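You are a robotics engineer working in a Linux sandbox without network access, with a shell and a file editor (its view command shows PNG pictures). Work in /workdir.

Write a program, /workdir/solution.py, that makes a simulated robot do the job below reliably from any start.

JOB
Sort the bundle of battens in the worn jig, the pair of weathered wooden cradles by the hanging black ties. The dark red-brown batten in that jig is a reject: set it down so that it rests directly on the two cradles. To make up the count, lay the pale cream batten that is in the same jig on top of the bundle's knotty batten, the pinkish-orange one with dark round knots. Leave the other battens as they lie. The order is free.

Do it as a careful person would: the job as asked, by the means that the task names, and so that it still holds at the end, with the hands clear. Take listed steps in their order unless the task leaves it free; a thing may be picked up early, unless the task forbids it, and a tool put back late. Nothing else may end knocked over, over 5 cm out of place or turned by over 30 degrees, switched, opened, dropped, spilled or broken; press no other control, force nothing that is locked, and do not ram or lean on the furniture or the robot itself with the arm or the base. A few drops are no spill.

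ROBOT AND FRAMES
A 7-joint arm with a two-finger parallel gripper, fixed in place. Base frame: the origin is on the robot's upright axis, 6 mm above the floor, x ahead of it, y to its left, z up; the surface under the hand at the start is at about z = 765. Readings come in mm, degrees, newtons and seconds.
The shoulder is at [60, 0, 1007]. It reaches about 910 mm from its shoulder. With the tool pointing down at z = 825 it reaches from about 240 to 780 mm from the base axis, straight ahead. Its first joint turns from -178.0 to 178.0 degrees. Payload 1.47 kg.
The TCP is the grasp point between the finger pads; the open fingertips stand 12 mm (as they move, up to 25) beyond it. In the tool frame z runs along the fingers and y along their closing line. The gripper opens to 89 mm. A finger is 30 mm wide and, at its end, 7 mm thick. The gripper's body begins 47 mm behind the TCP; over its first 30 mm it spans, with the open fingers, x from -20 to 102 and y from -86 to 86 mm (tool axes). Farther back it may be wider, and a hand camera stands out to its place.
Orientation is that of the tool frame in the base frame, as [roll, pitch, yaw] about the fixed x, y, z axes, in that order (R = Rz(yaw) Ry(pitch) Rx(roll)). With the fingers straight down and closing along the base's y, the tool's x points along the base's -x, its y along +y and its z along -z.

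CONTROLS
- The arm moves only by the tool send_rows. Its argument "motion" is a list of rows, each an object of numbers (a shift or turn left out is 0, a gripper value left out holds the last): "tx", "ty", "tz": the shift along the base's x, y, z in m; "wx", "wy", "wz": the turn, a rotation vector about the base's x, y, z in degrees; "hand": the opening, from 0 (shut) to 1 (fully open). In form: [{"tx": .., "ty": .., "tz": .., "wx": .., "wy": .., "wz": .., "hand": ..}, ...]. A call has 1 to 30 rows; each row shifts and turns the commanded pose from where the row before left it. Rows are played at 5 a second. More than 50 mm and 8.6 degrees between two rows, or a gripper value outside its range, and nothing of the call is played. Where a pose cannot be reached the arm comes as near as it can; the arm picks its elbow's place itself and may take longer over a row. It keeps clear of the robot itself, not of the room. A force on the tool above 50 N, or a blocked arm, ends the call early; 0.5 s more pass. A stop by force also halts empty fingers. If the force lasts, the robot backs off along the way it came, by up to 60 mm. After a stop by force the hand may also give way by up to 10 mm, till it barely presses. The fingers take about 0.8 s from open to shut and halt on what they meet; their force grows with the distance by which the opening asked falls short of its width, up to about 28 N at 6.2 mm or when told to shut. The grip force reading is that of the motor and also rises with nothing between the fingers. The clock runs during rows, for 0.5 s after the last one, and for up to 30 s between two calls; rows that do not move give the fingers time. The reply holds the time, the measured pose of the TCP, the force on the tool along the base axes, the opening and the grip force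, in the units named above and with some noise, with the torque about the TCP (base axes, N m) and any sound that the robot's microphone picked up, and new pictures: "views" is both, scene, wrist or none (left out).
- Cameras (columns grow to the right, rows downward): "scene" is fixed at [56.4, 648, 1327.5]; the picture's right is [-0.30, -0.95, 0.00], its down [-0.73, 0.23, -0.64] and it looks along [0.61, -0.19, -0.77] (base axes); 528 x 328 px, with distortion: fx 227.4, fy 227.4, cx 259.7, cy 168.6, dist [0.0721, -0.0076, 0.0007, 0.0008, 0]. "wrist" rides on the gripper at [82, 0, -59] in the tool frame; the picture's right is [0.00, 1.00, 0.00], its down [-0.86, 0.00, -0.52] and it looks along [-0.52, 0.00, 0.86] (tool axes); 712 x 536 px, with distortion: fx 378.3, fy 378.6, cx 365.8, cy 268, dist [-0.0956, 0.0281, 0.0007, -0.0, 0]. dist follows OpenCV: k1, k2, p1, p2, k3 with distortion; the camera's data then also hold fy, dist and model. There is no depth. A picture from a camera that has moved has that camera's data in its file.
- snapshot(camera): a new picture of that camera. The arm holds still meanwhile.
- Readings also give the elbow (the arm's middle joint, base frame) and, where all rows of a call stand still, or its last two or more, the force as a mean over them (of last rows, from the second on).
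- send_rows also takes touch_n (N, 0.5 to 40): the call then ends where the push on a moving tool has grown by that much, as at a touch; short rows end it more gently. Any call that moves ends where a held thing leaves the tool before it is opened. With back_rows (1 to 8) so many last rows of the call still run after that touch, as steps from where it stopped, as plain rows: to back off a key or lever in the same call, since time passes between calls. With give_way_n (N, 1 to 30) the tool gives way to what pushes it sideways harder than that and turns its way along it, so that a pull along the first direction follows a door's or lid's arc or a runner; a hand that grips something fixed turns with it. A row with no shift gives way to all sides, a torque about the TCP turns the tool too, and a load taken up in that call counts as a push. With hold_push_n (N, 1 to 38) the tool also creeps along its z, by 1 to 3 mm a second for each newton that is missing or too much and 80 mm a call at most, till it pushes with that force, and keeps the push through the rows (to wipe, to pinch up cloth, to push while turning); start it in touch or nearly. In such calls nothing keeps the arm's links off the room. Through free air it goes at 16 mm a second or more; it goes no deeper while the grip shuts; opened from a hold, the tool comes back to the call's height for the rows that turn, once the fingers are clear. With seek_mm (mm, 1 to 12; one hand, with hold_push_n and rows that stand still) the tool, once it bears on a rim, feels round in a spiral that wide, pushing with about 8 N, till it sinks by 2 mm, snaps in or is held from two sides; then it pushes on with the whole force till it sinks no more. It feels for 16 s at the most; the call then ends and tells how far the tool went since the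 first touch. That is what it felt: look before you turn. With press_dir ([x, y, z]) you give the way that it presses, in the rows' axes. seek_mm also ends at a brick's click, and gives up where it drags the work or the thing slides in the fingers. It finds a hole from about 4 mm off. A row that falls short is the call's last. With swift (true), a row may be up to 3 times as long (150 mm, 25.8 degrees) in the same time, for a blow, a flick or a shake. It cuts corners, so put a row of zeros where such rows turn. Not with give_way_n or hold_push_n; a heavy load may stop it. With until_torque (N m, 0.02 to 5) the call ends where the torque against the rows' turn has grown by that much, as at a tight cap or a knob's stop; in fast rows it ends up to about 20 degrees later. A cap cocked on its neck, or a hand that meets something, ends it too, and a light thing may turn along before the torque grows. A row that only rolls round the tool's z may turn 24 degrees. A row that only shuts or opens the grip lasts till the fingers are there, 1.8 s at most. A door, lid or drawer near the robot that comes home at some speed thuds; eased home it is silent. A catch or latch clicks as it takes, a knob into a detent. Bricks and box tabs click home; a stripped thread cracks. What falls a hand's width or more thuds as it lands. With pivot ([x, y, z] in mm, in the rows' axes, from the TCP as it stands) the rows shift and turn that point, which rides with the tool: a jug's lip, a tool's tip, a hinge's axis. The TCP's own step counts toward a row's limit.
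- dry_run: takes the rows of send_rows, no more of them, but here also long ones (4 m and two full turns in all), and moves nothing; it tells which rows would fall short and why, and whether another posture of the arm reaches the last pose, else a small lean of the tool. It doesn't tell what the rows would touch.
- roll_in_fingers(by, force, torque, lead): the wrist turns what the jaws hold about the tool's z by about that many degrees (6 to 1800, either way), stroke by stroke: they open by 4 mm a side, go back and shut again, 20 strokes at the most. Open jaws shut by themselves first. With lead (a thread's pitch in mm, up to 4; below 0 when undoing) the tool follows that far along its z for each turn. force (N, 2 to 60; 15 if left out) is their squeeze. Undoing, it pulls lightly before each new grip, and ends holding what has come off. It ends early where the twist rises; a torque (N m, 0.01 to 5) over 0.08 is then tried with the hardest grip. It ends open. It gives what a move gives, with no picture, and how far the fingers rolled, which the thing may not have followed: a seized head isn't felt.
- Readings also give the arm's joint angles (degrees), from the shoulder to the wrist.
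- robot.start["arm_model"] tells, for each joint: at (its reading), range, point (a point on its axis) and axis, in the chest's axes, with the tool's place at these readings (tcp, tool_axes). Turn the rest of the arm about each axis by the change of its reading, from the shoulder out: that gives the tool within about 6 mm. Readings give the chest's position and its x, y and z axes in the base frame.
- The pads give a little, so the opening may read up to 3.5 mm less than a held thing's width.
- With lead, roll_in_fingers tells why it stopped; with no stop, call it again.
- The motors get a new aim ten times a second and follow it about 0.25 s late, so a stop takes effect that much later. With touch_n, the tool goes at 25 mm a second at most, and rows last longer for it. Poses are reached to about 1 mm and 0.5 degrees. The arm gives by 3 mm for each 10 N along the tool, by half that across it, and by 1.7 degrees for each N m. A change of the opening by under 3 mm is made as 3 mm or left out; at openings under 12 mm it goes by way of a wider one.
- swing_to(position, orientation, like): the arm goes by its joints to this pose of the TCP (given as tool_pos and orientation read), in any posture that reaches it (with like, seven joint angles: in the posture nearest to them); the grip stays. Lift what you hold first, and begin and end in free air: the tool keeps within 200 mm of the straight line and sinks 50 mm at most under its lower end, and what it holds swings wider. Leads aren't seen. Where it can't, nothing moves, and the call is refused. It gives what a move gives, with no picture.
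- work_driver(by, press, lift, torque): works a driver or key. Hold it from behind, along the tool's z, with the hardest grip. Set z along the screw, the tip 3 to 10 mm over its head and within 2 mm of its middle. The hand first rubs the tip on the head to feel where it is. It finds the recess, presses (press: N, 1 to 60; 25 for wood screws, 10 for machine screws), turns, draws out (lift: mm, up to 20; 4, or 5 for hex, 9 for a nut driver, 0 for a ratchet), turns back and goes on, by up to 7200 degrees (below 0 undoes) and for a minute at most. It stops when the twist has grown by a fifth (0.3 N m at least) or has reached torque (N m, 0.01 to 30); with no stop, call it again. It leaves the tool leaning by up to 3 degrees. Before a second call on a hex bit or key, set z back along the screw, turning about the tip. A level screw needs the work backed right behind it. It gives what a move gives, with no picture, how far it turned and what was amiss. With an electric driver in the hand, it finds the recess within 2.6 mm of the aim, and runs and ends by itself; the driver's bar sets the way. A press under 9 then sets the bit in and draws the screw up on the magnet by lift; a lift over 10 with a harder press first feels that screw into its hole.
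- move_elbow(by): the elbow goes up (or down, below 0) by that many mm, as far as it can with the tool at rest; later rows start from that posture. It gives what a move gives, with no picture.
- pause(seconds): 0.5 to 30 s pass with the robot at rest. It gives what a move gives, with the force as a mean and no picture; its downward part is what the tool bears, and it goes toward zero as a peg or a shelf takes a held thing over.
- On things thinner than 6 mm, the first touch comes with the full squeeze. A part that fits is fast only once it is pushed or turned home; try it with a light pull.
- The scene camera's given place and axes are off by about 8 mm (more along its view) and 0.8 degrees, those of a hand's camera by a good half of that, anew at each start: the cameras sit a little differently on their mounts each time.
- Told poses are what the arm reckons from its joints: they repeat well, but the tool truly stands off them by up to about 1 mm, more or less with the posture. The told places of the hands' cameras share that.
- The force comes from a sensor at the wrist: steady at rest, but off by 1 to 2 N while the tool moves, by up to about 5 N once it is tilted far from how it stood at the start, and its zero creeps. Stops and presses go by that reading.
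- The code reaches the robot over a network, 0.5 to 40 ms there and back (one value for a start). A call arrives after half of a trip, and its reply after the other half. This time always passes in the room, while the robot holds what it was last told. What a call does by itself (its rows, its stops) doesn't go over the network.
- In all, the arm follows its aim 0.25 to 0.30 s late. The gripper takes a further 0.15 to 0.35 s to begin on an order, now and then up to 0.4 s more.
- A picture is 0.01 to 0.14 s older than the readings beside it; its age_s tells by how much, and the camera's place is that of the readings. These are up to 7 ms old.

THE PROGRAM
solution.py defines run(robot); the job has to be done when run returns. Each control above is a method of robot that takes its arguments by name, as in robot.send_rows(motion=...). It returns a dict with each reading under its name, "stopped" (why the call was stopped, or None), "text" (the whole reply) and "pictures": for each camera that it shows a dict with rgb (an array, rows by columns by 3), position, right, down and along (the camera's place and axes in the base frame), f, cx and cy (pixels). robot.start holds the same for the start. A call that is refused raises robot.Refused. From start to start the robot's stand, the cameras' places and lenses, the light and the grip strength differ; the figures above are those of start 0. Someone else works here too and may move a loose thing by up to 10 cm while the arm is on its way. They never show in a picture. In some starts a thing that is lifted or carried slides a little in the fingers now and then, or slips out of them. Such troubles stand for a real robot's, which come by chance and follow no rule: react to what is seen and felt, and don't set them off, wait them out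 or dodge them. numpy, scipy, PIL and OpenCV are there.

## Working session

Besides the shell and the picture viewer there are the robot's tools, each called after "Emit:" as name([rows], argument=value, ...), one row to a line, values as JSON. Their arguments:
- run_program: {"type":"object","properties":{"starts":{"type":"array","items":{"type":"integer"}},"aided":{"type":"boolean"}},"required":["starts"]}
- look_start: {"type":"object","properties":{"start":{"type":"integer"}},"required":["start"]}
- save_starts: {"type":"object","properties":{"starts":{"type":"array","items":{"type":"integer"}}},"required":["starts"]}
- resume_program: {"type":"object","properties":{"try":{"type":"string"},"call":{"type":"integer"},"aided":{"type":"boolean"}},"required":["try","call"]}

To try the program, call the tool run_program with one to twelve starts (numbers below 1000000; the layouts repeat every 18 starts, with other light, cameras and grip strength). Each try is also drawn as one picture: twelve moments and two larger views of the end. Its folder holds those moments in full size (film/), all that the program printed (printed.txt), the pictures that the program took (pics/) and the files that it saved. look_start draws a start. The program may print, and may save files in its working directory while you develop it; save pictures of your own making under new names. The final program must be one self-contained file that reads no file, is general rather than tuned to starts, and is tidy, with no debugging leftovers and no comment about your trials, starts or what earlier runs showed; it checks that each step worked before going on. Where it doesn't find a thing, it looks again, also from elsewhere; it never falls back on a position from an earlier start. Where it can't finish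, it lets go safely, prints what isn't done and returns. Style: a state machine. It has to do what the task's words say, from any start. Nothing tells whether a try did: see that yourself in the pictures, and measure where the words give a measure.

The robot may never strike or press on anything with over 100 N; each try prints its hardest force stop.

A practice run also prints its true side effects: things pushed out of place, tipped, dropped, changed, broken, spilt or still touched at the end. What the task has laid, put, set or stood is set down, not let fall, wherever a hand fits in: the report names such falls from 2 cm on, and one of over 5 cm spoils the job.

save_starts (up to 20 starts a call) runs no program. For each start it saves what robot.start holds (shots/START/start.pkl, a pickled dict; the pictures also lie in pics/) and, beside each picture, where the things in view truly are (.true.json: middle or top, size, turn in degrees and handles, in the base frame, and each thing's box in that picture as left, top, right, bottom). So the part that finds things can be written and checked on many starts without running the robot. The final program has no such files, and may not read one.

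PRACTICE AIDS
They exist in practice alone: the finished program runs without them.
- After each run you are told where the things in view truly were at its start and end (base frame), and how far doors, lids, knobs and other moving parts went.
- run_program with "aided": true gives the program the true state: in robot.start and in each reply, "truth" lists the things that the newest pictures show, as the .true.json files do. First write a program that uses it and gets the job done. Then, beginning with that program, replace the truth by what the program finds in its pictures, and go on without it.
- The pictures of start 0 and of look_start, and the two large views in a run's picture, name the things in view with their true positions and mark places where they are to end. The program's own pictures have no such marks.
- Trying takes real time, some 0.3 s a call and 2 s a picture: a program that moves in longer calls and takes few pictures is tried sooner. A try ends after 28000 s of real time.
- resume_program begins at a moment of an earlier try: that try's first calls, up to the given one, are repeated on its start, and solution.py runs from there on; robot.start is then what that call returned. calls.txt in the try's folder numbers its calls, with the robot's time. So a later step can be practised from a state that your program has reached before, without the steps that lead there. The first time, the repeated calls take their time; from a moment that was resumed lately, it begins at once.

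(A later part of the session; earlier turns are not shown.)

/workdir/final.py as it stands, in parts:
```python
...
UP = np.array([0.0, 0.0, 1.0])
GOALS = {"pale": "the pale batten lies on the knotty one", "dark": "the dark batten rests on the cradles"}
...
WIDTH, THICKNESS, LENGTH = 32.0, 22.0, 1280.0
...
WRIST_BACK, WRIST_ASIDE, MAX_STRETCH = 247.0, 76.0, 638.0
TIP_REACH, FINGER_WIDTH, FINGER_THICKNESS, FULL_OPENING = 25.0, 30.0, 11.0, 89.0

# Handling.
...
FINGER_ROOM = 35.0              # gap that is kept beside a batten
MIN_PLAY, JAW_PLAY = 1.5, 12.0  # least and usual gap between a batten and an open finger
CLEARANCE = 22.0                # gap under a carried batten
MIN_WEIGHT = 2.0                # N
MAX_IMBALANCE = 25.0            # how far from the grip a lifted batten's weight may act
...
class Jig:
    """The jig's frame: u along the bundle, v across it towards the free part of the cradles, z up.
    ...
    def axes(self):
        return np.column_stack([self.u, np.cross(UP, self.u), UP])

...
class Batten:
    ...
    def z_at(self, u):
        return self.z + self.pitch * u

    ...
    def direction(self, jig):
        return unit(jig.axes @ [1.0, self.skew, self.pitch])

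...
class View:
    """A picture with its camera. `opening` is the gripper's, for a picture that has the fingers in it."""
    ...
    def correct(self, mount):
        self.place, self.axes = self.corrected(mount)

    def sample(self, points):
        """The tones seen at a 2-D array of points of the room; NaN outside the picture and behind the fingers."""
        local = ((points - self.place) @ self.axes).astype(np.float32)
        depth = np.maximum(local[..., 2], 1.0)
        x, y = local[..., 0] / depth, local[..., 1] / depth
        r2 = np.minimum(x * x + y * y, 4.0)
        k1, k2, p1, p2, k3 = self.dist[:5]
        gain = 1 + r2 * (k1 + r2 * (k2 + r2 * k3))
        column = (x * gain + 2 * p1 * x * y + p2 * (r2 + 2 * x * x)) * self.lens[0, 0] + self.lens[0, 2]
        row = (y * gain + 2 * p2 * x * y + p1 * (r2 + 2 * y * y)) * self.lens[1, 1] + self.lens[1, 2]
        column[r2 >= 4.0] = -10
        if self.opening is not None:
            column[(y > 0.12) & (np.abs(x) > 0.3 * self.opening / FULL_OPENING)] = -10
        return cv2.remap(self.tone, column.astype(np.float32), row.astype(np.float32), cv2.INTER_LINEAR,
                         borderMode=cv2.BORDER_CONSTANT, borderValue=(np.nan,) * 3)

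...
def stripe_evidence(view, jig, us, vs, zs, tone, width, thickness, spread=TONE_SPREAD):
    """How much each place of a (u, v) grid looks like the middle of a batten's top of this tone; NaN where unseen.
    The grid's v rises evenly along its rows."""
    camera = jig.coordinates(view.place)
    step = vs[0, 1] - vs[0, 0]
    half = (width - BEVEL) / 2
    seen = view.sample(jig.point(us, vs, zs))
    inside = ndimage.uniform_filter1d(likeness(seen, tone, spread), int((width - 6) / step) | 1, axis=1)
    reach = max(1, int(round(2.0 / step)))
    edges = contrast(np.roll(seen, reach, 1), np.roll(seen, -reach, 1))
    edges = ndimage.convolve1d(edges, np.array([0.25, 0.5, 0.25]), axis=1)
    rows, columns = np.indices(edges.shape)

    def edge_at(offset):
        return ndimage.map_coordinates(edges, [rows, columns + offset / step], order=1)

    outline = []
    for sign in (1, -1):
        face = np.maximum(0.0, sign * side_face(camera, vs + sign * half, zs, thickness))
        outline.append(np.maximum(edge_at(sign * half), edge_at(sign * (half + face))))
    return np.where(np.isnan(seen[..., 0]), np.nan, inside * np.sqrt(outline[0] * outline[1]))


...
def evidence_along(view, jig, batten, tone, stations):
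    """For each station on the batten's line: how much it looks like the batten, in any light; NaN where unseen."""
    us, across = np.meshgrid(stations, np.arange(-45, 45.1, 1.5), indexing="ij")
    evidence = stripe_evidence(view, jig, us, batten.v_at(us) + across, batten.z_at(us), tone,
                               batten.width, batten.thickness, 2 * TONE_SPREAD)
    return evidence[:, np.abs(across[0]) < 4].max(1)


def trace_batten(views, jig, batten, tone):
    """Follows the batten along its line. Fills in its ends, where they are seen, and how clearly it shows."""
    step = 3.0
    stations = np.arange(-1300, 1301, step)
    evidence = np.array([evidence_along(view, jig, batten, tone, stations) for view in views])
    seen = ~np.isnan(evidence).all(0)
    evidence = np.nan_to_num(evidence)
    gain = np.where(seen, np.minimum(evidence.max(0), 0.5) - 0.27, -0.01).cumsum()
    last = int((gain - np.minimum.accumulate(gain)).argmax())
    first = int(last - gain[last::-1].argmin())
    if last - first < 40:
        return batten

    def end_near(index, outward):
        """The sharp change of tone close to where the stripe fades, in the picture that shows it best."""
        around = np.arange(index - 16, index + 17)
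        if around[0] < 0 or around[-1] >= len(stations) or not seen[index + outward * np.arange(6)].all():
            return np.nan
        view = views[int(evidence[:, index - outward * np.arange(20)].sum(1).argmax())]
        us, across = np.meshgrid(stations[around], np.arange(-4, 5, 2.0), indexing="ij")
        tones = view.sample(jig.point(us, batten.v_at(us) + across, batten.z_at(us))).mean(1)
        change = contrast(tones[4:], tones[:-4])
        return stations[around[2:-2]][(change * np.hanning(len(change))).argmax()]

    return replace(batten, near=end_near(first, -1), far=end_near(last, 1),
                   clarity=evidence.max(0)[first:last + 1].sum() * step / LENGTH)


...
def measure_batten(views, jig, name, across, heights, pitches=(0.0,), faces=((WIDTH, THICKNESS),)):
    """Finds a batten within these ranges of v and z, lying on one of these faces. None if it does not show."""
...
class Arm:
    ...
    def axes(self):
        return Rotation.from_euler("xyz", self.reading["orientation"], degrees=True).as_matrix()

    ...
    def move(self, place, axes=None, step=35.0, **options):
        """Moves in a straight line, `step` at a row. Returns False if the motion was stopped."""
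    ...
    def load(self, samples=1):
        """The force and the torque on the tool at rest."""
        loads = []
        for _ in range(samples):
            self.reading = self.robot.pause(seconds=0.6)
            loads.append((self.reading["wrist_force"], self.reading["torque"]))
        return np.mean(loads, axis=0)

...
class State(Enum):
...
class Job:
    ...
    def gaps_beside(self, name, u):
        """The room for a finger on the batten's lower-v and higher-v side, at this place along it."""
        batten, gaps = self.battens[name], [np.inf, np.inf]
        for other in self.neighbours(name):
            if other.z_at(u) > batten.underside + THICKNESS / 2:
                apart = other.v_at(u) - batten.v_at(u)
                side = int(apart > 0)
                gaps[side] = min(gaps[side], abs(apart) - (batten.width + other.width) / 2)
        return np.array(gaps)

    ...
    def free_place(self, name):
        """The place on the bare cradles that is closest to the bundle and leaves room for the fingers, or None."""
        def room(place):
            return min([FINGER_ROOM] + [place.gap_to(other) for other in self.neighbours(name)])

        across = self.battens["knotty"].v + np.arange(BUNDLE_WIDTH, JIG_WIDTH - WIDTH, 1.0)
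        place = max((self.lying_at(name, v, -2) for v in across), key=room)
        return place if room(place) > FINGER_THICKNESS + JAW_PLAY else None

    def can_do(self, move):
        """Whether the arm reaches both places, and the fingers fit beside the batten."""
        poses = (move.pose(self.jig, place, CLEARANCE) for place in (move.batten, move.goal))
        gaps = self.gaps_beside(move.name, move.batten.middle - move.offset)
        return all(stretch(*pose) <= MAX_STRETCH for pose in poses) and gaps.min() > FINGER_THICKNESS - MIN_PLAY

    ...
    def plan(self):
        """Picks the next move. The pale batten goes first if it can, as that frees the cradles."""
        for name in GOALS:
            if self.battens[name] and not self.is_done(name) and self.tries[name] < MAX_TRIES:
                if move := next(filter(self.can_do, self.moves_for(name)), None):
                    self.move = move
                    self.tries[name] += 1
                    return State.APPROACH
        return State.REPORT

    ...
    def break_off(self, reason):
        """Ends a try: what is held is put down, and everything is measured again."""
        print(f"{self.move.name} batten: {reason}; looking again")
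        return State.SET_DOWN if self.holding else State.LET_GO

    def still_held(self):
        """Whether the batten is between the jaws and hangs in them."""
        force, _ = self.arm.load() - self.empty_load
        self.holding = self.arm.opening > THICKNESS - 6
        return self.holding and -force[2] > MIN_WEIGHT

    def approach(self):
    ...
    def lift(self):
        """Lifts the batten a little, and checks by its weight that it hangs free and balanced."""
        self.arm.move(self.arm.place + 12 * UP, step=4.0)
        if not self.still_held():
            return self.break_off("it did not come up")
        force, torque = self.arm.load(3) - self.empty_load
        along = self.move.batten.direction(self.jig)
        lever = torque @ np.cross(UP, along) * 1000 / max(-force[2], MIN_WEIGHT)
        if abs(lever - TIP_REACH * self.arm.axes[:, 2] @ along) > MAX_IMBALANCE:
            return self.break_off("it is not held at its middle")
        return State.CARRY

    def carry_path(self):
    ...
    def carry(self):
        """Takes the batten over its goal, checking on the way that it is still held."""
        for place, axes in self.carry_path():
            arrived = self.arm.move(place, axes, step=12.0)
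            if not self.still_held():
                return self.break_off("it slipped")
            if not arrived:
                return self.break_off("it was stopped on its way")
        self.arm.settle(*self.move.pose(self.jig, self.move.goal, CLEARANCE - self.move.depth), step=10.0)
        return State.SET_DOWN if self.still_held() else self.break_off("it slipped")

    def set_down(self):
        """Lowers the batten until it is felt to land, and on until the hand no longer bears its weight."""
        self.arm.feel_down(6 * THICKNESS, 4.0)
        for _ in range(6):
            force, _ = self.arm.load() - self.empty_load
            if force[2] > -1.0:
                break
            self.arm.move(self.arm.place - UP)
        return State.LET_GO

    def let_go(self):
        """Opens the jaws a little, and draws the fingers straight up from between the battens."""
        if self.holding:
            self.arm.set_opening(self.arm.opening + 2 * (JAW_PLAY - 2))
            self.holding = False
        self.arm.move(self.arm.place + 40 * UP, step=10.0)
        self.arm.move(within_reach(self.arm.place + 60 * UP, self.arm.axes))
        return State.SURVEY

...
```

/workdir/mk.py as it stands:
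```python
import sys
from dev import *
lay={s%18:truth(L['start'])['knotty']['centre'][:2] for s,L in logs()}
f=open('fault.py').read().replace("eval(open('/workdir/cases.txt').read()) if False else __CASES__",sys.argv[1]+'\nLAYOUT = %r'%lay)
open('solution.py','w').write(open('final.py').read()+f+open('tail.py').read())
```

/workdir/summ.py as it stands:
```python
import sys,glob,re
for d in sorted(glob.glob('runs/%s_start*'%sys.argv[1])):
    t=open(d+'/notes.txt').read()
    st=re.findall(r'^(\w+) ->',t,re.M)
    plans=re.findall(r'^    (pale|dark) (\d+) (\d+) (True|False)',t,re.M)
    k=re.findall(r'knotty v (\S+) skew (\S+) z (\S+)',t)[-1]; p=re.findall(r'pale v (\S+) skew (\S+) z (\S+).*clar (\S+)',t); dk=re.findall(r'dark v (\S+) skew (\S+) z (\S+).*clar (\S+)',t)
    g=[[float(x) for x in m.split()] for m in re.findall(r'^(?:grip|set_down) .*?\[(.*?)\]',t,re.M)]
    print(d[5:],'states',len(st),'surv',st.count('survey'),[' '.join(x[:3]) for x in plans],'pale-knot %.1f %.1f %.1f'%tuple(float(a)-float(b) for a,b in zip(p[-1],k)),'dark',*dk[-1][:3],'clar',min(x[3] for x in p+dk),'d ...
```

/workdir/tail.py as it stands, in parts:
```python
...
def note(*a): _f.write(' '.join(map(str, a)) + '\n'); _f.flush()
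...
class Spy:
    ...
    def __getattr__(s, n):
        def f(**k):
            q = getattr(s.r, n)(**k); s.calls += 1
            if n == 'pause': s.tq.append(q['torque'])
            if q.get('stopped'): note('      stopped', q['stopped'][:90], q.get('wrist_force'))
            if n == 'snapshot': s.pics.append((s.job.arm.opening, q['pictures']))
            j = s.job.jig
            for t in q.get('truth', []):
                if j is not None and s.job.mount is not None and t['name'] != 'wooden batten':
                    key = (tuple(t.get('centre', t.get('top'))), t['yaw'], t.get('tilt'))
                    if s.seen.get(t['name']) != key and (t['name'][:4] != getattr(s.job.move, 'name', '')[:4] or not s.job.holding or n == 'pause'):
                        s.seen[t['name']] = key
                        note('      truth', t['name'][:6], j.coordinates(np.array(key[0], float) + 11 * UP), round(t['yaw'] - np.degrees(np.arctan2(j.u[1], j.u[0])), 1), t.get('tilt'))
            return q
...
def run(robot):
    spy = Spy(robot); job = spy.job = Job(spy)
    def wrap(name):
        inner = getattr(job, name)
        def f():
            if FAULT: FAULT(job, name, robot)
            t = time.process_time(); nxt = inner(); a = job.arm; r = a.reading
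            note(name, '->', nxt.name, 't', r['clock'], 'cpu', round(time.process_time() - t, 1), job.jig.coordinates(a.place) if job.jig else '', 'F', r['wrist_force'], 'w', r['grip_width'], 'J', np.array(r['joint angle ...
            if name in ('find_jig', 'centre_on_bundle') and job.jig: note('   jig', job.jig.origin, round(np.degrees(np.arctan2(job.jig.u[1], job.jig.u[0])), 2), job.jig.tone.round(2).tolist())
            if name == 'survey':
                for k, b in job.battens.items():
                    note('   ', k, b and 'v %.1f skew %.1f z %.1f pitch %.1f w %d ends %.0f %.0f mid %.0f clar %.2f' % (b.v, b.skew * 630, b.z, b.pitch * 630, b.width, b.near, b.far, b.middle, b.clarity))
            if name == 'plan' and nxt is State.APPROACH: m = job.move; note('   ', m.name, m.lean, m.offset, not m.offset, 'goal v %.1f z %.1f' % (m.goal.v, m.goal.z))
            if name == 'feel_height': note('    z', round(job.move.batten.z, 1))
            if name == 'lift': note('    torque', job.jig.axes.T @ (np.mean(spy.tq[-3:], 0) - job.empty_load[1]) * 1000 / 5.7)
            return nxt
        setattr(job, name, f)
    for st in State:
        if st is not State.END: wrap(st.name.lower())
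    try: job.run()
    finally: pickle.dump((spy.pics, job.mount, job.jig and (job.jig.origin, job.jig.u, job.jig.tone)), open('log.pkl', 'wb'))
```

```bash
cd /workdir; ls -la runs/*/log.pkl 2>/dev/null | wc -l; ls runs/*/log.pkl | tr '\n' ' '; echo; python - <<'E'
import glob,re,collections
rows=[]
for f in sorted(glob.glob('runs/0*/notes.txt')):
    t=open(f).read()
    for m in re.finditer(r'^    (\w+) v \S+ skew \S+ z \S+ pitch \S+ w \d+ ends (\S+) (\S+) mid (\S+) clar (\S+)',t,re.M):
        rows.append((f,m[1],float(m[2]),float(m[3])))
print(len(rows))
import numpy as np
for n in('pale','dark','knotty'):
    L=np.array([r[3]-r[2] for r in rows if r[1]==n]); print(n,len(L),np.isnan(L).sum(),np.nanpercentile(L,[0,1,5,50,95,99,100]))
    med=np.nanmedian(L)
    print([(r[0][5:-10],r[2],r[3]) for r in rows if r[1]==n and not abs(r[3]-r[2]-med)<25])
E
cat dev.py; cat t6.py; ls shots | head -50
```

```text
51
runs/003_start0/log.pkl runs/004_start0/log.pkl runs/005_start1/log.pkl runs/005_start10/log.pkl runs/005_start2/log.pkl runs/005_start3/log.pkl runs/005_start6/log.pkl runs/005_start9/log.pkl runs/006_start11/log.pkl runs/006_start12/log.pkl runs/006_start13/log.pkl runs/006_start14/log.pkl runs/006_start15/log.pkl runs/006_start16/log.pkl runs/006_start17/log.pkl runs/006_start18/log.pkl runs/006_start4/log.pkl runs/006_start5/log.pkl runs/006_start7/log.pkl runs/006_start8/log.pkl runs/007_start19/log.pkl runs/007_start24/log.pkl runs/008_start101/log.pkl runs/008_start102/log.pkl runs/008_start103/log.pkl runs/008_start104/log.pkl runs/008_start105/log.pkl runs/008_start106/log.pkl runs/008_start107/log.pkl runs/008_start108/log.pkl runs/008_start109/log.pkl runs/008_start110/log.pkl runs/008_start111/log.pkl runs/008_start112/log.pkl runs/009_start1/log.pkl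 runs/009_start10/log.pkl runs/009_start11/log.pkl runs/009_start12/log.pkl runs/009_start5/log.pkl runs/009_start6/log.pkl runs/009_start8/log.pkl runs/009_start9/log.pkl runs/011_start1/log.pkl runs/011_start10/log.pkl runs/011_start11/log.pkl runs/011_start12/log.pkl runs/011_start2/log.pkl runs/011_start4/log.pkl runs/011_start5/log.pkl runs/011_start6/log.pkl runs/011_start9/log.pkl 
500
pale 166 7 [1131.   1255.74 1257.   1263.   1287.   1315.26 1323.  ]
[('008_start101', -643.0, 671.0), ('008_start101', -643.0, 674.0), ('008_start102', nan, 611.0), ('008_start105', nan, 647.0), ('008_start108', -631.0, 692.0), ('009_start12', nan, 626.0), ('009_start12', nan, 629.0), ('009_start12', -619.0, 680.0), ('009_start8', nan, 647.0), ('011_start12', nan, 626.0), ('011_start2', -640.0, 674.0), ('011_start8', nan, 644.0), ('011_start8', -490.0, 641.0)]
dark 167 1 [1122.   1149.45 1260.75 1266.   1272.   1311.   1314.  ]
[('009_start12', -481.0, 647.0), ('009_start3', nan, 632.0), ('009_start4', -658.0, 653.0), ('009_start4', -661.0, 653.0), ('009_start4', -655.0, 653.0), ('009_start4', -655.0, 653.0), ('009_start4', -658.0, 653.0), ('009_start4', -655.0, 653.0), ('011_start12', -478.0, 644.0), ('011_start3', -526.0, 635.0)]
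knotty 167 0 [1308. 1308. 1308. 1311. 1317. 1317. 1317.]
[]
import pickle,glob,re,numpy as np,cv2
from scipy.spatial.transform import Rotation as Rot
UP=np.array([0,0,1.])
def logs(pat='runs/00[56]_start*'):
    for d in sorted(glob.glob(pat),key=lambda d:int(d.split('start')[1])):
        yield int(d.split('start')[1]),dict(pickle.load(open(d+'/log.pkl','rb'))[::-1])
def truth(r):
    return {t['name'].split()[0]:t for t in r['truth'] if t['name']!='wooden batten'}
def frame(L):
    j=truth(L['start'])['worn']; c=np.array(j['top'],float); y=np.radians(j['yaw']); u=np.array([np.cos(y),np.sin(y),0]); return c,u,np.cross(UP,u)
from dev import *
from solution import *
import time,sys
np.set_printoptions(precision=1,suppress=True,linewidth=200)
E={}
for s,L in logs():
    c,u,v=frame(L)
    V={k:View(L[k]['pictures']['wrist'],L[k]['grip_width']) for k in('mid','near','far','spin','side','mid_dark','far_end','near_end','overpale','overdark','over2pale','over2dark')}
    t0=time.time(); m=calibrate([V[k] for k in('mid','near','far','spin','side')]); t1=time.time()
    for k in V: V[k].correct(m)
    j=Jig(c-119*v+44*UP,u,None)
    U,W=np.meshgrid(np.arange(-200,200,5.),np.arange(63,75,2.),indexing='ij'); j.tone=np.nanmedian(V['mid'].sample(j.point(U,W,22)).reshape(-1,3),0)
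    for nm in('knotty','dark','pale'):
        vs=[V[k] for k in('mid','near','far','spin','side')]
        t=truth(L['mid'])[nm]; q=j.coordinates(np.array(t['centre'])+UP*11)
        if nm=='knotty': b=measure_batten(vs,j,nm,(-25,25),(-30,30))
        else: b=measure_batten(vs,j,nm,(-WIDTH, JIG_WIDTH), (-2.5 * THICKNESS, 3.5 * THICKNESS),(0.0, -0.03, 0.03, -0.06, 0.06), ((WIDTH, THICKNESS), (THICKNESS, WIDTH)))
        r=[b.v_at(q[0])-q[1],b.z_at(q[0])-q[2],b.near-q[0]+t['size'][0]/2,b.far-q[0]-t['size'][0]/2,b.skew*630,b.pitch*630,b.width,b.clarity*100]
        if nm!='knotty':
            for tag in('over','over2'):
              vw=V[tag+nm]
              for dv in(0,8,-8,33,-33):
                st=j.coordinates(vw.place)[0]+np.arange(-150,151,3.)
                r.append(100*np.nanmean(evidence_along(vw,j,replace(b,v=b.v+dv),j.tone+TONE_OFFSET[nm],st)))
        E.setdefault(nm,[]).append(r)
    print(s,m,round(t1-t0,1),round(time.time()-t1,1))
for k,a in E.items():
    print(k)
    for n,r in zip('dv dz near far skew pitch w clar o0 o8 o-8 o33 o-33 p0 p8 p-8 p33 p-33'.split(),np.array(a).T): print('  %5s'%n,' '.join('%5.1f'%x for x in r))
0
1
10
11
12
13
14
15
16
17
2
3
4
5
6
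7
8
9
```

```bash
cd /workdir; python - <<'E'
import glob,json,collections
S=collections.defaultdict(set)
for f in glob.glob('shots/*/**/*.true.json',recursive=True):
    d=json.load(open(f))
    d=d if isinstance(d,list) else d.get('things',d)
    for t in d:
        S[t['name']].add(tuple(t.get('size',())))
for k,v in S.items(): print(k,sorted(v)[:8],len(v))
E
```

```text
dark heartwood batten [(1267.0, 32.0, 22.0)] 1
worn bundling jig [(1360.0, 220.0)] 1
pale sapwood batten [(1259.0, 32.0, 22.0)] 1
knotty batten [(1314.0, 32.0, 22.0)] 1
wooden batten [(923.0, 32.0, 22.0), (948.0, 40.0, 22.0), (956.0, 40.0, 22.0), (959.0, 40.0, 20.0), (970.0, 34.0, 22.0), (987.0, 42.0, 21.0), (1283.0, 32.0, 22.0), (1302.0, 32.0, 22.0)] 13
bark splinter [(100.0, 65.0, 5.0), (104.0, 67.0, 5.0), (105.0, 67.0, 5.0), (106.0, 68.0, 5.0)] 4
```

```bash
cd /workdir; grep -n -E "CASE|survey|ends|^plan|^    (pale|dark) [0-9]" runs/011_start12/notes.txt | cut -c1-150; cat > rl.py <<'E'
import pickle,glob,re,numpy as np,cv2,importlib,sys
import final as F
def surveys(d):
    """yield lists of 5 survey views from a log"""
    pics,mount,j=pickle.load(open(d+'/log.pkl','rb'))
    jig=F.Jig(*j)
    st=re.findall(r'^(\w+) -> (\w+)',open(d+'/notes.txt').read(),re.M)
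    V=[F.View(p['wrist'],o) for o,p in pics if 'wrist' in p]
    for v in V: v.correct(mount)
    i=0; out=[]
    for s,n in st:
        if s=='centre_on_bundle': i+=3
        if s=='approach': i+=1
        if s=='survey': out.append(V[i:i+5]); i+=5
    assert i==len(V),(d,i,len(V))
    return jig,out
E
python - <<'E'
from rl import *
jig,S=surveys('runs/011_start12')
print(len(S))
for k,vs in enumerate(S):
    b=F.measure_batten(vs,jig,'dark',(-32,240),(-55,77),F.PITCHES,F.FACES); print(k,b)
    if b.near>-550:
        im=np.vstack([np.hstack([vs[0].rgb,vs[2].rgb]),np.hstack([vs[3].rgb,vs[4].rgb])])
        cv2.imwrite('dbg/e1.png',im[...,::-1])
        st=np.arange(-700,-400,9.)
        np.set_printoptions(precision=2,suppress=True,linewidth=250)
        print(st)
        for v in vs: print(F.evidence_along(v,jig,b,jig.tone,st))
E
```

```text
1:CASE [12] ('stale', 'dark', 'grip', 0, -20)
6:survey -> PLAN t 20.7 cpu 9.5 [-18.8 -35.8 285.1] F [-0.7, 1.3, 0.2] w 88.7 J [ 34. -16. -19. 114.  -9.  50.   8.]
7:    dark v 64.6 skew 7.3 z 33.3 pitch -3.1 w 32 ends -637 632 mid -2 clar 0.72
8:    knotty v -3.2 skew 0.7 z 11.8 pitch -1.4 w 32 ends -646 665 mid 10 clar 0.79
9:    pale v 181.6 skew 7.2 z -12.9 pitch -0.4 w 32 ends nan 626 mid -14 clar 0.74
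10:plan -> APPROACH t 20.7 cpu 0.0 [-18.8 -35.8 285.1] F [-0.7, 1.3, 0.2] w 88.7 J [ 34. -16. -19. 114.  -9.  50.   8.]
11:    pale 15 0.0 True goal v -3.2 z 33.8
34:survey -> PLAN t 99.7 cpu 6.4 [-18.5 -36.1 285.2] F [-0.2, 1.2, 0.1] w 88.7 J [ 34. -16. -19. 113.  -9.  51.   7.]
35:    dark v 65.3 skew 6.8 z 33.6 pitch -1.8 w 32 ends -637 629 mid -4 clar 0.77
36:    knotty v -3.2 skew 0.7 z 11.8 pitch -1.4 w 32 ends -646 665 mid 10 clar 0.79
37:    pale v -2.8 skew 3.2 z 32.0 pitch -2.9 w 32 ends -631 656 mid 12 clar 0.74
38:plan -> APPROACH t 99.7 cpu 0.0 [-18.5 -36.1 285.2] F [-0.2, 1.2, 0.1] w 88.7 J [ 34. -16. -19. 113.  -9.  51.   7.]
39:    dark 0 0.0 True goal v 130.8 z -10.2
47:survey -> PLAN t 139.2 cpu 7.3 [-19.7 -35.8 285. ] F [-0.4, 1.0, 0.1] w 88.3 J [ 35. -16. -20. 113. -10.  51.   8.]
48:    dark v 64.5 skew 5.9 z 34.5 pitch -0.8 w 32 ends -637 626 mid -6 clar 0.76
49:    knotty v -3.2 skew 0.7 z 11.8 pitch -1.4 w 32 ends -646 665 mid 10 clar 0.79
50:    pale v -3.1 skew 2.6 z 32.5 pitch -1.1 w 32 ends -634 653 mid 10 clar 0.73
51:plan -> APPROACH t 139.2 cpu 0.0 [-19.7 -35.8 285. ] F [-0.4, 1.0, 0.1] w 88.3 J [ 35. -16. -20. 113. -10.  51.   8.]
52:    dark 0 0.0 True goal v 130.8 z -10.2
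72:survey -> PLAN t 212.9 cpu 7.2 [-19.1 -35.8 284.9] F [0.0, 0.9, 0.5] w 88.7 J [ 34. -16. -20. 114.  -9.  51.   8.]
73:    dark v 131.1 skew 1.5 z -10.6 pitch -0.3 w 32 ends -478 644 mid 83 clar 0.70
74:    knotty v -3.2 skew 0.7 z 11.8 pitch -1.4 w 32 ends -646 665 mid 10 clar 0.79
75:    pale v -3.0 skew 2.6 z 32.3 pitch -1.2 w 32 ends -634 653 mid 10 clar 0.72
76:plan -> REPORT t 212.9 cpu 0.0 [-19.1 -35.8 284.9] F [0.0, 0.9, 0.5] w 88.7 J [ 34. -16. -20. 114.  -9.  51.   8.]
4
0 Batten(v=np.float64(64.62404596641177), skew=np.float64(0.011558267915499049), z=np.float64(33.314389886107314), pitch=np.float64(-0.00488434663467107), width=32.0, thickness=22.0, near=np.float64(-637.0), far=np.float64(632.0), clarity=np.float64(0.7242720891075495))
1 Batten(v=np.float64(65.28241252698402), skew=np.float64(0.01076514455967385), z=np.float64(33.63799094327464), pitch=np.float64(-0.0028723555372205936), width=32.0, thickness=22.0, near=np.float64(-637.0), far=np.float64(629.0), clarity=np.float64(0.7665354194237979))
2 Batten(v=np.float64(64.53786593333892), skew=np.float64(0.009373869604664149), z=np.float64(34.52861272576147), pitch=np.float64(-0.0012735037451900475), width=32.0, thickness=22.0, near=np.float64(-637.0), far=np.float64(626.0), clarity=np.float64(0.7609416770047404))
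3 Batten(v=np.float64(131.1073675904439), skew=np.float64(0.002348809664732053), z=np.float64(-10.608063667901725), pitch=np.float64(-0.0004550002752935039), width=32.0, thickness=22.0, near=np.float64(-478.0), far=np.float64(644.0), clarity=np.float64(0.700365160793568))
[-700. -691. -682. -673. -664. -655. -646. -637. -628. -619. -610. -601. -592. -583. -574. -565. -556. -547. -538. -529. -520. -511. -502. -493. -484. -475. -466. -457. -448. -439. -430. -421. -412. -403.]
[nan nan nan nan nan nan nan nan nan nan nan nan nan nan nan nan nan nan nan nan nan nan nan nan nan nan nan nan nan nan nan nan nan nan]
[nan nan nan nan nan nan nan nan nan nan nan nan nan nan nan nan nan nan nan nan nan nan nan nan nan nan nan nan nan nan nan nan nan nan]
[0.   0.   0.   0.   0.   0.   0.   0.   0.   0.34 0.26 0.31 0.11 0.09 0.08 0.11 0.   0.   0.   0.   0.   0.   0.   0.   0.67 0.66 0.7  0.72 0.76 0.78 0.81 0.84 0.84 0.85]
[nan nan nan nan nan nan nan nan nan nan nan nan nan nan nan nan nan nan nan nan nan nan nan nan nan nan nan nan nan nan nan nan nan nan]
[nan nan nan nan nan nan nan nan nan nan nan nan nan nan nan nan nan nan nan nan nan nan nan nan nan nan nan nan nan nan nan nan nan nan]
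```

View /workdir/dbg/e1.png

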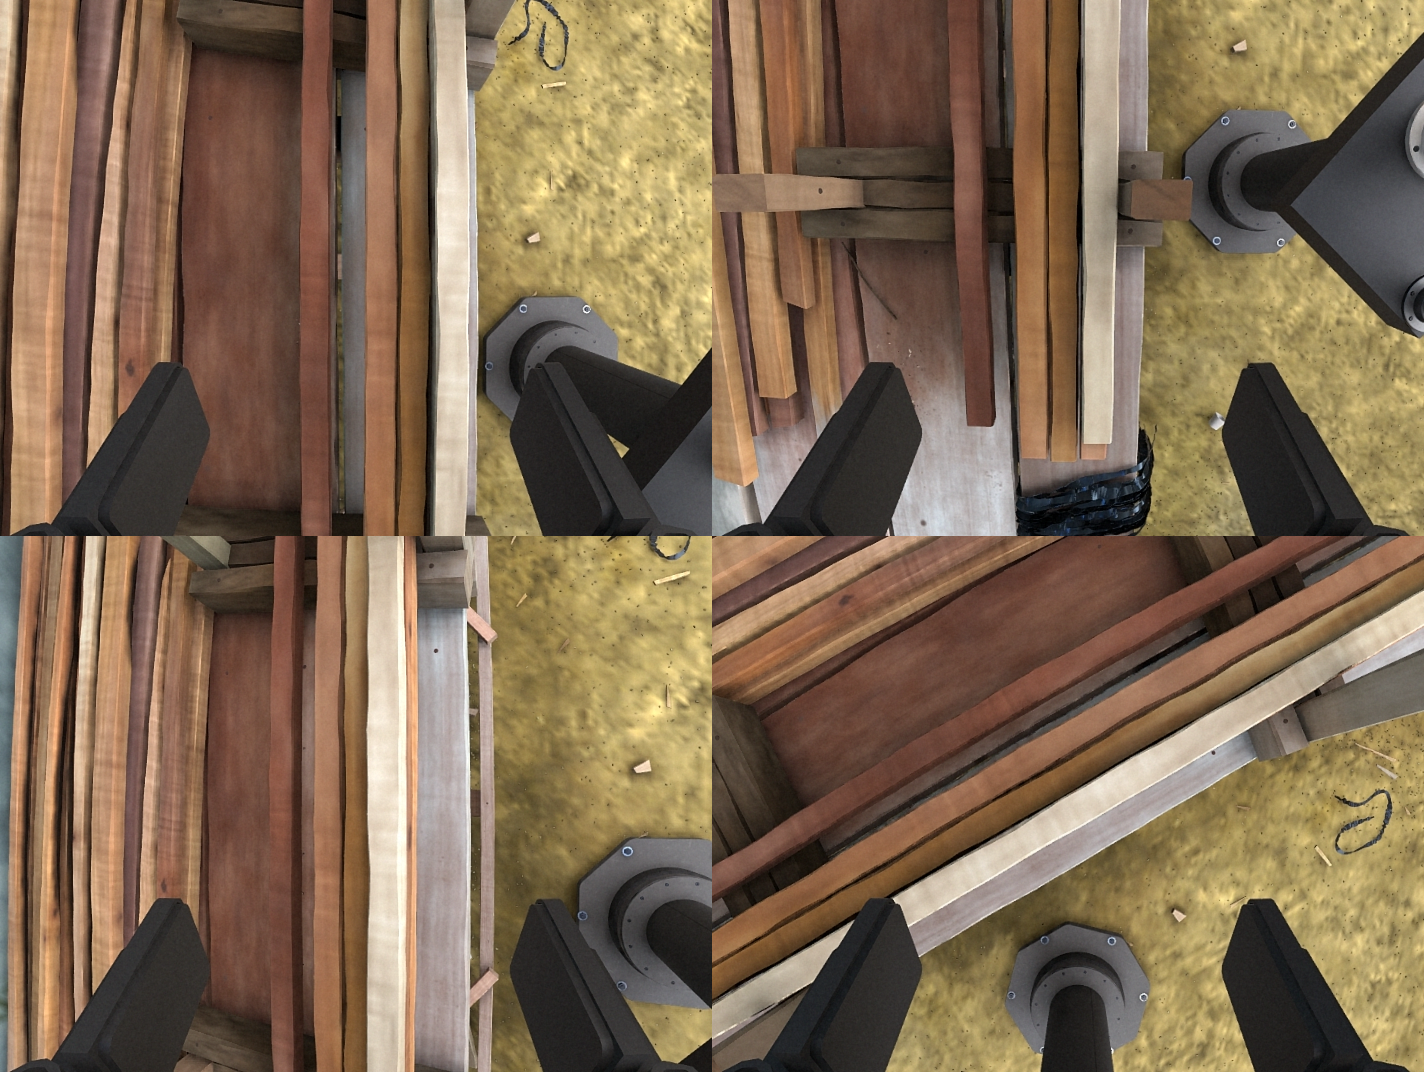

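```bash
cd /workdir; python - <<'E'
from rl import *
from scipy.spatial.transform import Rotation as R
np.set_printoptions(precision=2,suppress=True,linewidth=200)
for s in range(18):
    st=pickle.load(open(f'shots/{s}/start.pkl','rb'))
    p=st['pictures']['wrist']; v=F.View(p)
    A=R.from_euler('xyz',st['orientation'],degrees=True).as_matrix(); t=np.array(st['tool_pos'])
    pts=np.array([[15,44.4,12],[-15,44.4,12],[15,-44.4,12],[-15,-44.4,12]])
    l=(t+pts@A.T-v.place)@v.axes
    print(s,(v.place-t)@A,p['rgb'].shape,round(p['f']),(l[:,:2]/l[:,2:]).ravel())
E
```

```text
0 [ 81.7  -1.7 -57.5] (536, 712, 3) 378 [ 0.49  0.23  0.42  0.43 -0.46  0.23 -0.39  0.43]
1 [ 86.    -1.31 -65.2 ] (536, 712, 3) 378 [ 0.44  0.2   0.39  0.39 -0.42  0.2  -0.36  0.39]
2 [ 86.18  -1.69 -64.75] (536, 712, 3) 378 [ 0.45  0.21  0.39  0.4  -0.42  0.21 -0.36  0.4 ]
3 [ 86.1  -1.8 -64.8] (536, 712, 3) 378 [ 0.45  0.2   0.39  0.4  -0.42  0.2  -0.36  0.39]
4 [ 86.21  -1.29 -64.75] (536, 712, 3) 378 [ 0.45  0.21  0.39  0.4  -0.42  0.21 -0.36  0.4 ]
5 [ 86.4   -1.45 -65.2 ] (536, 712, 3) 378 [ 0.44  0.2   0.39  0.39 -0.42  0.2  -0.36  0.39]
6 [ 86.2   -1.49 -65.1 ] (536, 712, 3) 378 [ 0.45  0.2   0.39  0.4  -0.42  0.21 -0.36  0.4 ]
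7 [ 86.2   -1.46 -64.8 ] (536, 712, 3) 378 [ 0.45  0.21  0.39  0.4  -0.42  0.21 -0.37  0.4 ]
8 [ 86.2   -1.45 -64.8 ] (536, 712, 3) 378 [ 0.45  0.21  0.39  0.4  -0.42  0.21 -0.36  0.4 ]
9 [ 86.19  -1.75 -64.95] (536, 712, 3) 378 [ 0.45  0.2   0.39  0.39 -0.42  0.21 -0.36  0.4 ]
10 [ 86.08  -1.29 -65.05] (536, 712, 3) 378 [ 0.45  0.2   0.39  0.39 -0.42  0.21 -0.36  0.4 ]
11 [ 85.5  -1.6 -63.5] (536, 712, 3) 378 [ 0.45  0.21  0.39  0.4  -0.42  0.21 -0.37  0.4 ]
12 [ 86.4   -1.39 -64.6 ] (536, 712, 3) 378 [ 0.45  0.21  0.39  0.4  -0.42  0.21 -0.36  0.4 ]
13 [ 86.2  -1.5 -64.7] (536, 712, 3) 378 [ 0.45  0.21  0.39  0.4  -0.42  0.21 -0.36  0.4 ]
14 [ 86.4   -1.45 -65.  ] (536, 712, 3) 378 [ 0.45  0.21  0.39  0.4  -0.42  0.21 -0.36  0.4 ]
15 [ 86.11  -1.61 -64.55] (536, 712, 3) 378 [ 0.45  0.21  0.39  0.4  -0.42  0.21 -0.36  0.4 ]
16 [ 86.09  -1.6  -65.05] (536, 712, 3) 378 [ 0.45  0.21  0.39  0.4  -0.42  0.21 -0.36  0.4 ]
17 [ 86.1  -1.5 -65. ] (536, 712, 3) 378 [ 0.45  0.21  0.39  0.4  -0.42  0.21 -0.36  0.4 ]
```

```bash
cd /workdir; cp final.py final_v1.py; python - <<'E'
s=open('final.py').read()
def rep(a,b):
    global s
    assert s.count(a)==1,(s.count(a),a)
    s=s.replace(a,b)
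rep("column[(y > 0.12) & (np.abs(x) > 0.3 * self.opening / FULL_OPENING)] = -10","column[(y > 0.17) & (np.abs(x) > 0.33 * self.opening / FULL_OPENING)] = -10")
rep("""    return np.where(np.isnan(seen[..., 0]), np.nan, inside * np.sqrt(outline[0] * outline[1]))
""","""    unseen = ndimage.maximum_filter1d(np.isnan(seen[..., 0]), int((width + 6) / step) | 1, axis=1)
    return np.where(unseen, np.nan, inside * np.sqrt(outline[0] * outline[1]))
""")
rep("""    return replace(batten, near=end_near(first, -1), far=end_near(last, 1),
                   clarity=evidence.max(0)[first:last + 1].sum() * step / LENGTH)
""","""    near, far = end_near(first, -1), end_near(last, 1)
    if far - near < 0.94 * LENGTH:
        # Too short: a part is hidden, so the end that is closer to the jig's middle is not a true one.
        near, far = (np.nan, far) if far > -near else (near, np.nan)
    return replace(batten, near=near, far=far, clarity=evidence.max(0)[first:last + 1].sum() * step / LENGTH)
""")
open('final.py','w').write(s)
E
cat > t7.py <<'E'
from rl import *
from multiprocessing import Pool
import os
cv2.setNumThreads(1)
def one(d):
    try: jig,S=surveys(d)
    except Exception as e: return d+' skip '+str(e)[:60]
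    out=[]
    for vs in S[:3]:
        r=[]
        for n in('pale','dark'):
            b=F.measure_batten(vs,jig,n,(-32,240),(-55,77),F.PITCHES,F.FACES)
            r.append(b and 'v%4.0f z%3.0f L%5.0f m%4.0f c%.2f'%(b.v,b.z,b.far-b.near,b.middle,b.clarity) or 'None')
        out.append(' / '.join(r))
    return d[5:].replace('_start','-').ljust(8)+' | '.join(out)
with Pool(os.cpu_count()) as p:
    for r in p.imap(one,[os.path.dirname(f) for a in sys.argv[1:] for f in sorted(glob.glob('runs/%s*/log.pkl'%a))]): print(r)
E
nproc; time OMP_NUM_THREADS=1 python t7.py 008 009_start12 009_start8 011_start12
```

```text
2
008-101 v 179 z-23 L 1260 m -25 c0.77 / v  63 z 21 L 1263 m -26 c0.74 | v  -7 z 21 L 1314 m  14 c0.76 / v  63 z 21 L 1263 m -26 c0.74 | v  -7 z 21 L 1317 m  16 c0.78 / v 127 z-24 L 1266 m -10 c0.78
008-102 v 181 z-11 L  nan m -29 c0.73 / v  64 z 34 L 1266 m -25 c0.69 | v  -3 z 35 L 1281 m -12 c0.71 / v  64 z 35 L 1266 m -25 c0.75 | v  -3 z 33 L 1284 m -10 c0.70 / v 132 z-11 L 1269 m  -6 c0.81
008-103 v 188 z-12 L 1260 m -19 c0.80 / v  72 z 33 L 1269 m -20 c0.70 | v   3 z 34 L 1275 m -12 c0.81 / v  72 z 34 L 1266 m -19 c0.76 | v   3 z 34 L 1275 m -12 c0.79 / v 137 z-10 L 1269 m  -6 c0.77
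008-104 v 179 z-19 L 1263 m -30 c0.83 / v  63 z 26 L 1269 m -30 c0.74 | v  -5 z 25 L 1281 m -18 c0.76 / v  63 z 27 L 1269 m -30 c0.78 | v  -5 z 25 L 1269 m -12 c0.75 / v 127 z-17 L 1269 m -12 c0.80
008-105 v 191 z-23 L  nan m   7 c0.69 / v  75 z 22 L 1266 m  17 c0.75 | v   7 z 20 L 1287 m  34 c0.63 / v  75 z 21 L 1266 m  17 c0.77 | v   7 z 22 L 1287 m  34 c0.65 / v 141 z-22 L 1266 m  32 c0.80
008-106 v 183 z-22 L 1260 m   8 c0.80 / v  66 z 23 L 1263 m   6 c0.71 | v  -3 z 24 L 1257 m  18 c0.72 / v  67 z 23 L 1263 m   6 c0.74 | v  -3 z 24 L 1260 m  20 c0.72 / v 132 z-21 L 1269 m  24 c0.79
008-107 v 190 z-13 L 1260 m  14 c0.79 / v  74 z 32 L 1263 m  12 c0.70 | v   7 z 30 L 1266 m  26 c0.68 / v  74 z 32 L 1260 m  11 c0.73 | v   7 z 30 L 1269 m  28 c0.74 / v 138 z-12 L 1263 m  24 c0.73
008-108 v 184 z-27 L 1266 m  -7 c0.78 / v  67 z 20 L 1269 m  -8 c0.69 | v  -3 z 20 L 1323 m  30 c0.80 / v  67 z 20 L 1266 m  -7 c0.72 | v  -3 z 20 L 1323 m  30 c0.79 / v 129 z-24 L 1269 m   6 c0.74
008-109 v 184 z-20 L 1260 m -22 c0.83 / v  68 z 24 L 1266 m -22 c0.73 | v  -1 z 23 L 1275 m -12 c0.78 / v  69 z 22 L 1272 m -19 c0.74 | v  -1 z 23 L 1278 m -13 c0.79 / v 135 z-22 L 1275 m  -8 c0.83
008-110 v 179 z-23 L 1257 m -12 c0.81 / v  63 z 21 L 1266 m -13 c0.72 | v  -4 z 20 L 1266 m   2 c0.77 / v  64 z 21 L 1269 m -12 c0.75 | v  -5 z 20 L 1263 m   0 c0.76 / v 127 z-22 L 1266 m  -1 c0.79
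008-111 v 184 z-21 L 1263 m -14 c0.79 / v  68 z 24 L 1266 m -16 c0.70 | v  -1 z 25 L 1275 m  -6 c0.77 / v  68 z 24 L 1266 m -13 c0.74 | v  -1 z 25 L 1275 m  -6 c0.72 / v 133 z-20 L 1269 m  -2 c0.82
008-112 v 185 z-17 L 1263 m  18 c0.79 / v  69 z 28 L 1269 m  18 c0.66 | v   1 z 29 L 1263 m  30 c0.72 / v  69 z 29 L 1266 m  17 c0.71 | v   1 z 29 L 1266 m  32 c0.72 / v 133 z-15 L 1269 m  34 c0.81
009-12  v 181 z-11 L  nan m -14 c0.77 / v  64 z 35 L 1266 m  -4 c0.73 | v 181 z-11 L  nan m -11 c0.77 / v  64 z 34 L 1272 m  -4 c0.74 | v  -5 z 33 L 1269 m  16 c0.72 / v  64 z 35 L 1266 m  -7 c0.77
009-8   v 184 z-17 L  nan m   7 c0.77 / v  67 z 28 L 1269 m  16 c0.74 | v  -1 z 29 L 1284 m  26 c0.74 / v  67 z 28 L 1269 m  16 c0.76 | v  -1 z 29 L 1281 m  24 c0.75 / v 128 z -5 L 1266 m  14 c0.78
011-12  v 182 z-13 L  nan m -14 c0.76 / v  65 z 33 L 1269 m  -2 c0.72 | v  -3 z 32 L 1287 m  12 c0.74 / v  65 z 34 L 1266 m  -4 c0.77 | v  -3 z 32 L 1287 m  10 c0.73 / v  65 z 35 L 1263 m  -6 c0.76
real	2m8.130s
user	3m58.863s
sys	0m0.526s
```

```bash
cd /workdir; python - <<'E'
s=open('final.py').read()
def rep(a,b):
    global s
    assert s.count(a)==1,(s.count(a),a)
    s=s.replace(a,b)
rep("""TIP_REACH, FINGER_WIDTH, FINGER_THICKNESS, FULL_OPENING = 25.0, 30.0, 11.0, 89.0
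""","""TIP_REACH, FINGER_WIDTH, FULL_OPENING = 25.0, 30.0, 89.0
FINGER_THICKNESS = 13.0         # just above its tapered end
KNUCKLE = 20.0                  # two layers up, a finger stands out by this much more
""")
rep("""MIN_PLAY, JAW_PLAY = 1.5, 12.0  # least and usual gap between a batten and an open finger
""","""MIN_PLAY, JAW_PLAY = 1.5, 12.0  # least and usual gap between a batten and a finger that comes to grip it
RELEASE_PLAY = 10.0             # the same for a finger that has let go
""")
rep("""                gaps[side] = min(gaps[side], abs(apart) - (batten.width + other.width) / 2)
""","""                knuckle = KNUCKLE if other.z_at(u) > batten.z_at(u) + 1.5 * THICKNESS else 0.0
                gaps[side] = min(gaps[side], abs(apart) - (batten.width + other.width) / 2 - knuckle)
""")
rep("room(place) > FINGER_THICKNESS + JAW_PLAY else","room(place) > FINGER_THICKNESS + RELEASE_PLAY else")
rep("gaps.min() > FINGER_THICKNESS - MIN_PLAY","gaps.min() > FINGER_THICKNESS")
rep('''        """Picks the next move. The pale batten goes first if it can, as that frees the cradles."""
        for name in GOALS:
''','''        """Picks the next move. The pale batten goes first, as that frees the cradles, unless it keeps failing."""
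        for name in sorted(GOALS, key=lambda name: self.tries[name] // 3):
''')
rep('''    def still_held(self):
        """Whether the batten is between the jaws and hangs in them."""
        force, _ = self.arm.load() - self.empty_load
        self.holding = self.arm.opening > THICKNESS - 6
        return self.holding and -force[2] > MIN_WEIGHT
''','''    def hold_fault(self):
        """What is wrong with the hold on a lifted batten; None if it hangs in the jaws, free and balanced."""
        force, torque = self.arm.load(3) - self.empty_load
        self.holding = self.arm.opening > THICKNESS - 6
        if not self.holding or -force[2] < MIN_WEIGHT:
            return "it does not hang in the jaws"
        along = self.move.batten.direction(self.jig)
        lever = torque @ np.cross(UP, along) * 1000 / -force[2] - TIP_REACH * self.arm.axes[:, 2] @ along
        return "it is not held at its middle" if abs(lever) > MAX_IMBALANCE else None
''')
rep('''        """Lifts the batten a little, and checks by its weight that it hangs free and balanced."""
        self.arm.move(self.arm.place + 12 * UP, step=4.0)
        if not self.still_held():
            return self.break_off("it did not come up")
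        force, torque = self.arm.load(3) - self.empty_load
        along = self.move.batten.direction(self.jig)
        lever = torque @ np.cross(UP, along) * 1000 / max(-force[2], MIN_WEIGHT)
        if abs(lever - TIP_REACH * self.arm.axes[:, 2] @ along) > MAX_IMBALANCE:
            return self.break_off("it is not held at its middle")
        return State.CARRY
''','''        """Lifts the batten a little, and checks the hold on it."""
        self.arm.move(self.arm.place + 12 * UP, step=4.0)
        fault = self.hold_fault()
        return self.break_off(fault) if fault else State.CARRY
''')
rep('''        """Takes the batten over its goal, checking on the way that it is still held."""
''','''        """Takes the batten over its goal, checking the hold on the way."""
''')
rep('''            if not self.still_held():
                return self.break_off("it slipped")
''','''            if fault := self.hold_fault():
                return self.break_off(fault)
''')
rep('''        return State.SET_DOWN if self.still_held() else self.break_off("it slipped")
''','''        fault = self.hold_fault()
        return self.break_off(fault) if fault else State.SET_DOWN
''')
rep("        for _ in range(6):\n            force, _ =","        for _ in range(20):\n            force, _ =")
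rep("2 * (JAW_PLAY - 2)","2 * RELEASE_PLAY")
open('final.py','w').write(s)
t=open('tail.py').read()
t=t.replace("            if name == 'lift': note('    torque', job.jig.axes.T @ (np.mean(spy.tq[-3:], 0) - job.empty_load[1]) * 1000 / 5.7)\n","")
t=t.replace("if n == 'pause': s.tq.append(q['torque'])","if n == 'pause': s.tq.append((q['wrist_force'], q['torque']))")
t=t.replace("    for st in State:\n","""    hf = job.hold_fault
    def hold():
        r = hf(); f, tq = np.mean(spy.tq[-3:], 0) - job.empty_load; al = job.move.batten.direction(job.jig)
        note('    hold W %.1f lever %.0f' % (-f[2], tq @ np.cross(UP, al) * 1000 / max(-f[2], 1) - TIP_REACH * job.arm.axes[:, 2] @ al), r)
        return r
    job.hold_fault = hold
    for st in State:
""")
open('tail.py','w').write(t)
u=open('summ.py').read()
u=u.replace("'tq',[x.split()[1] for x in re.findall(r'torque \\[(.*)\\]',t)]","'lever',' '.join(re.findall(r'lever (\\S+)',t))")
open('summ.py','w').write(u)
E
grep -c lever summ.py; python mk.py "{1:('stale','pale','approach',64,0),2:('stale','pale','approach',35,0),3:('drop','pale',122),4:('stale','dark','approach',50,0),5:('stale','dark','approach',-35,0),7:('stale','pale','approach',20,0),8:('stale','pale','approach',70,0),9:('stale','pale','approach',-22,0),11:('stale','dark','approach',90,0),12:('drop','pale',128)}"
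```

```text
1
```

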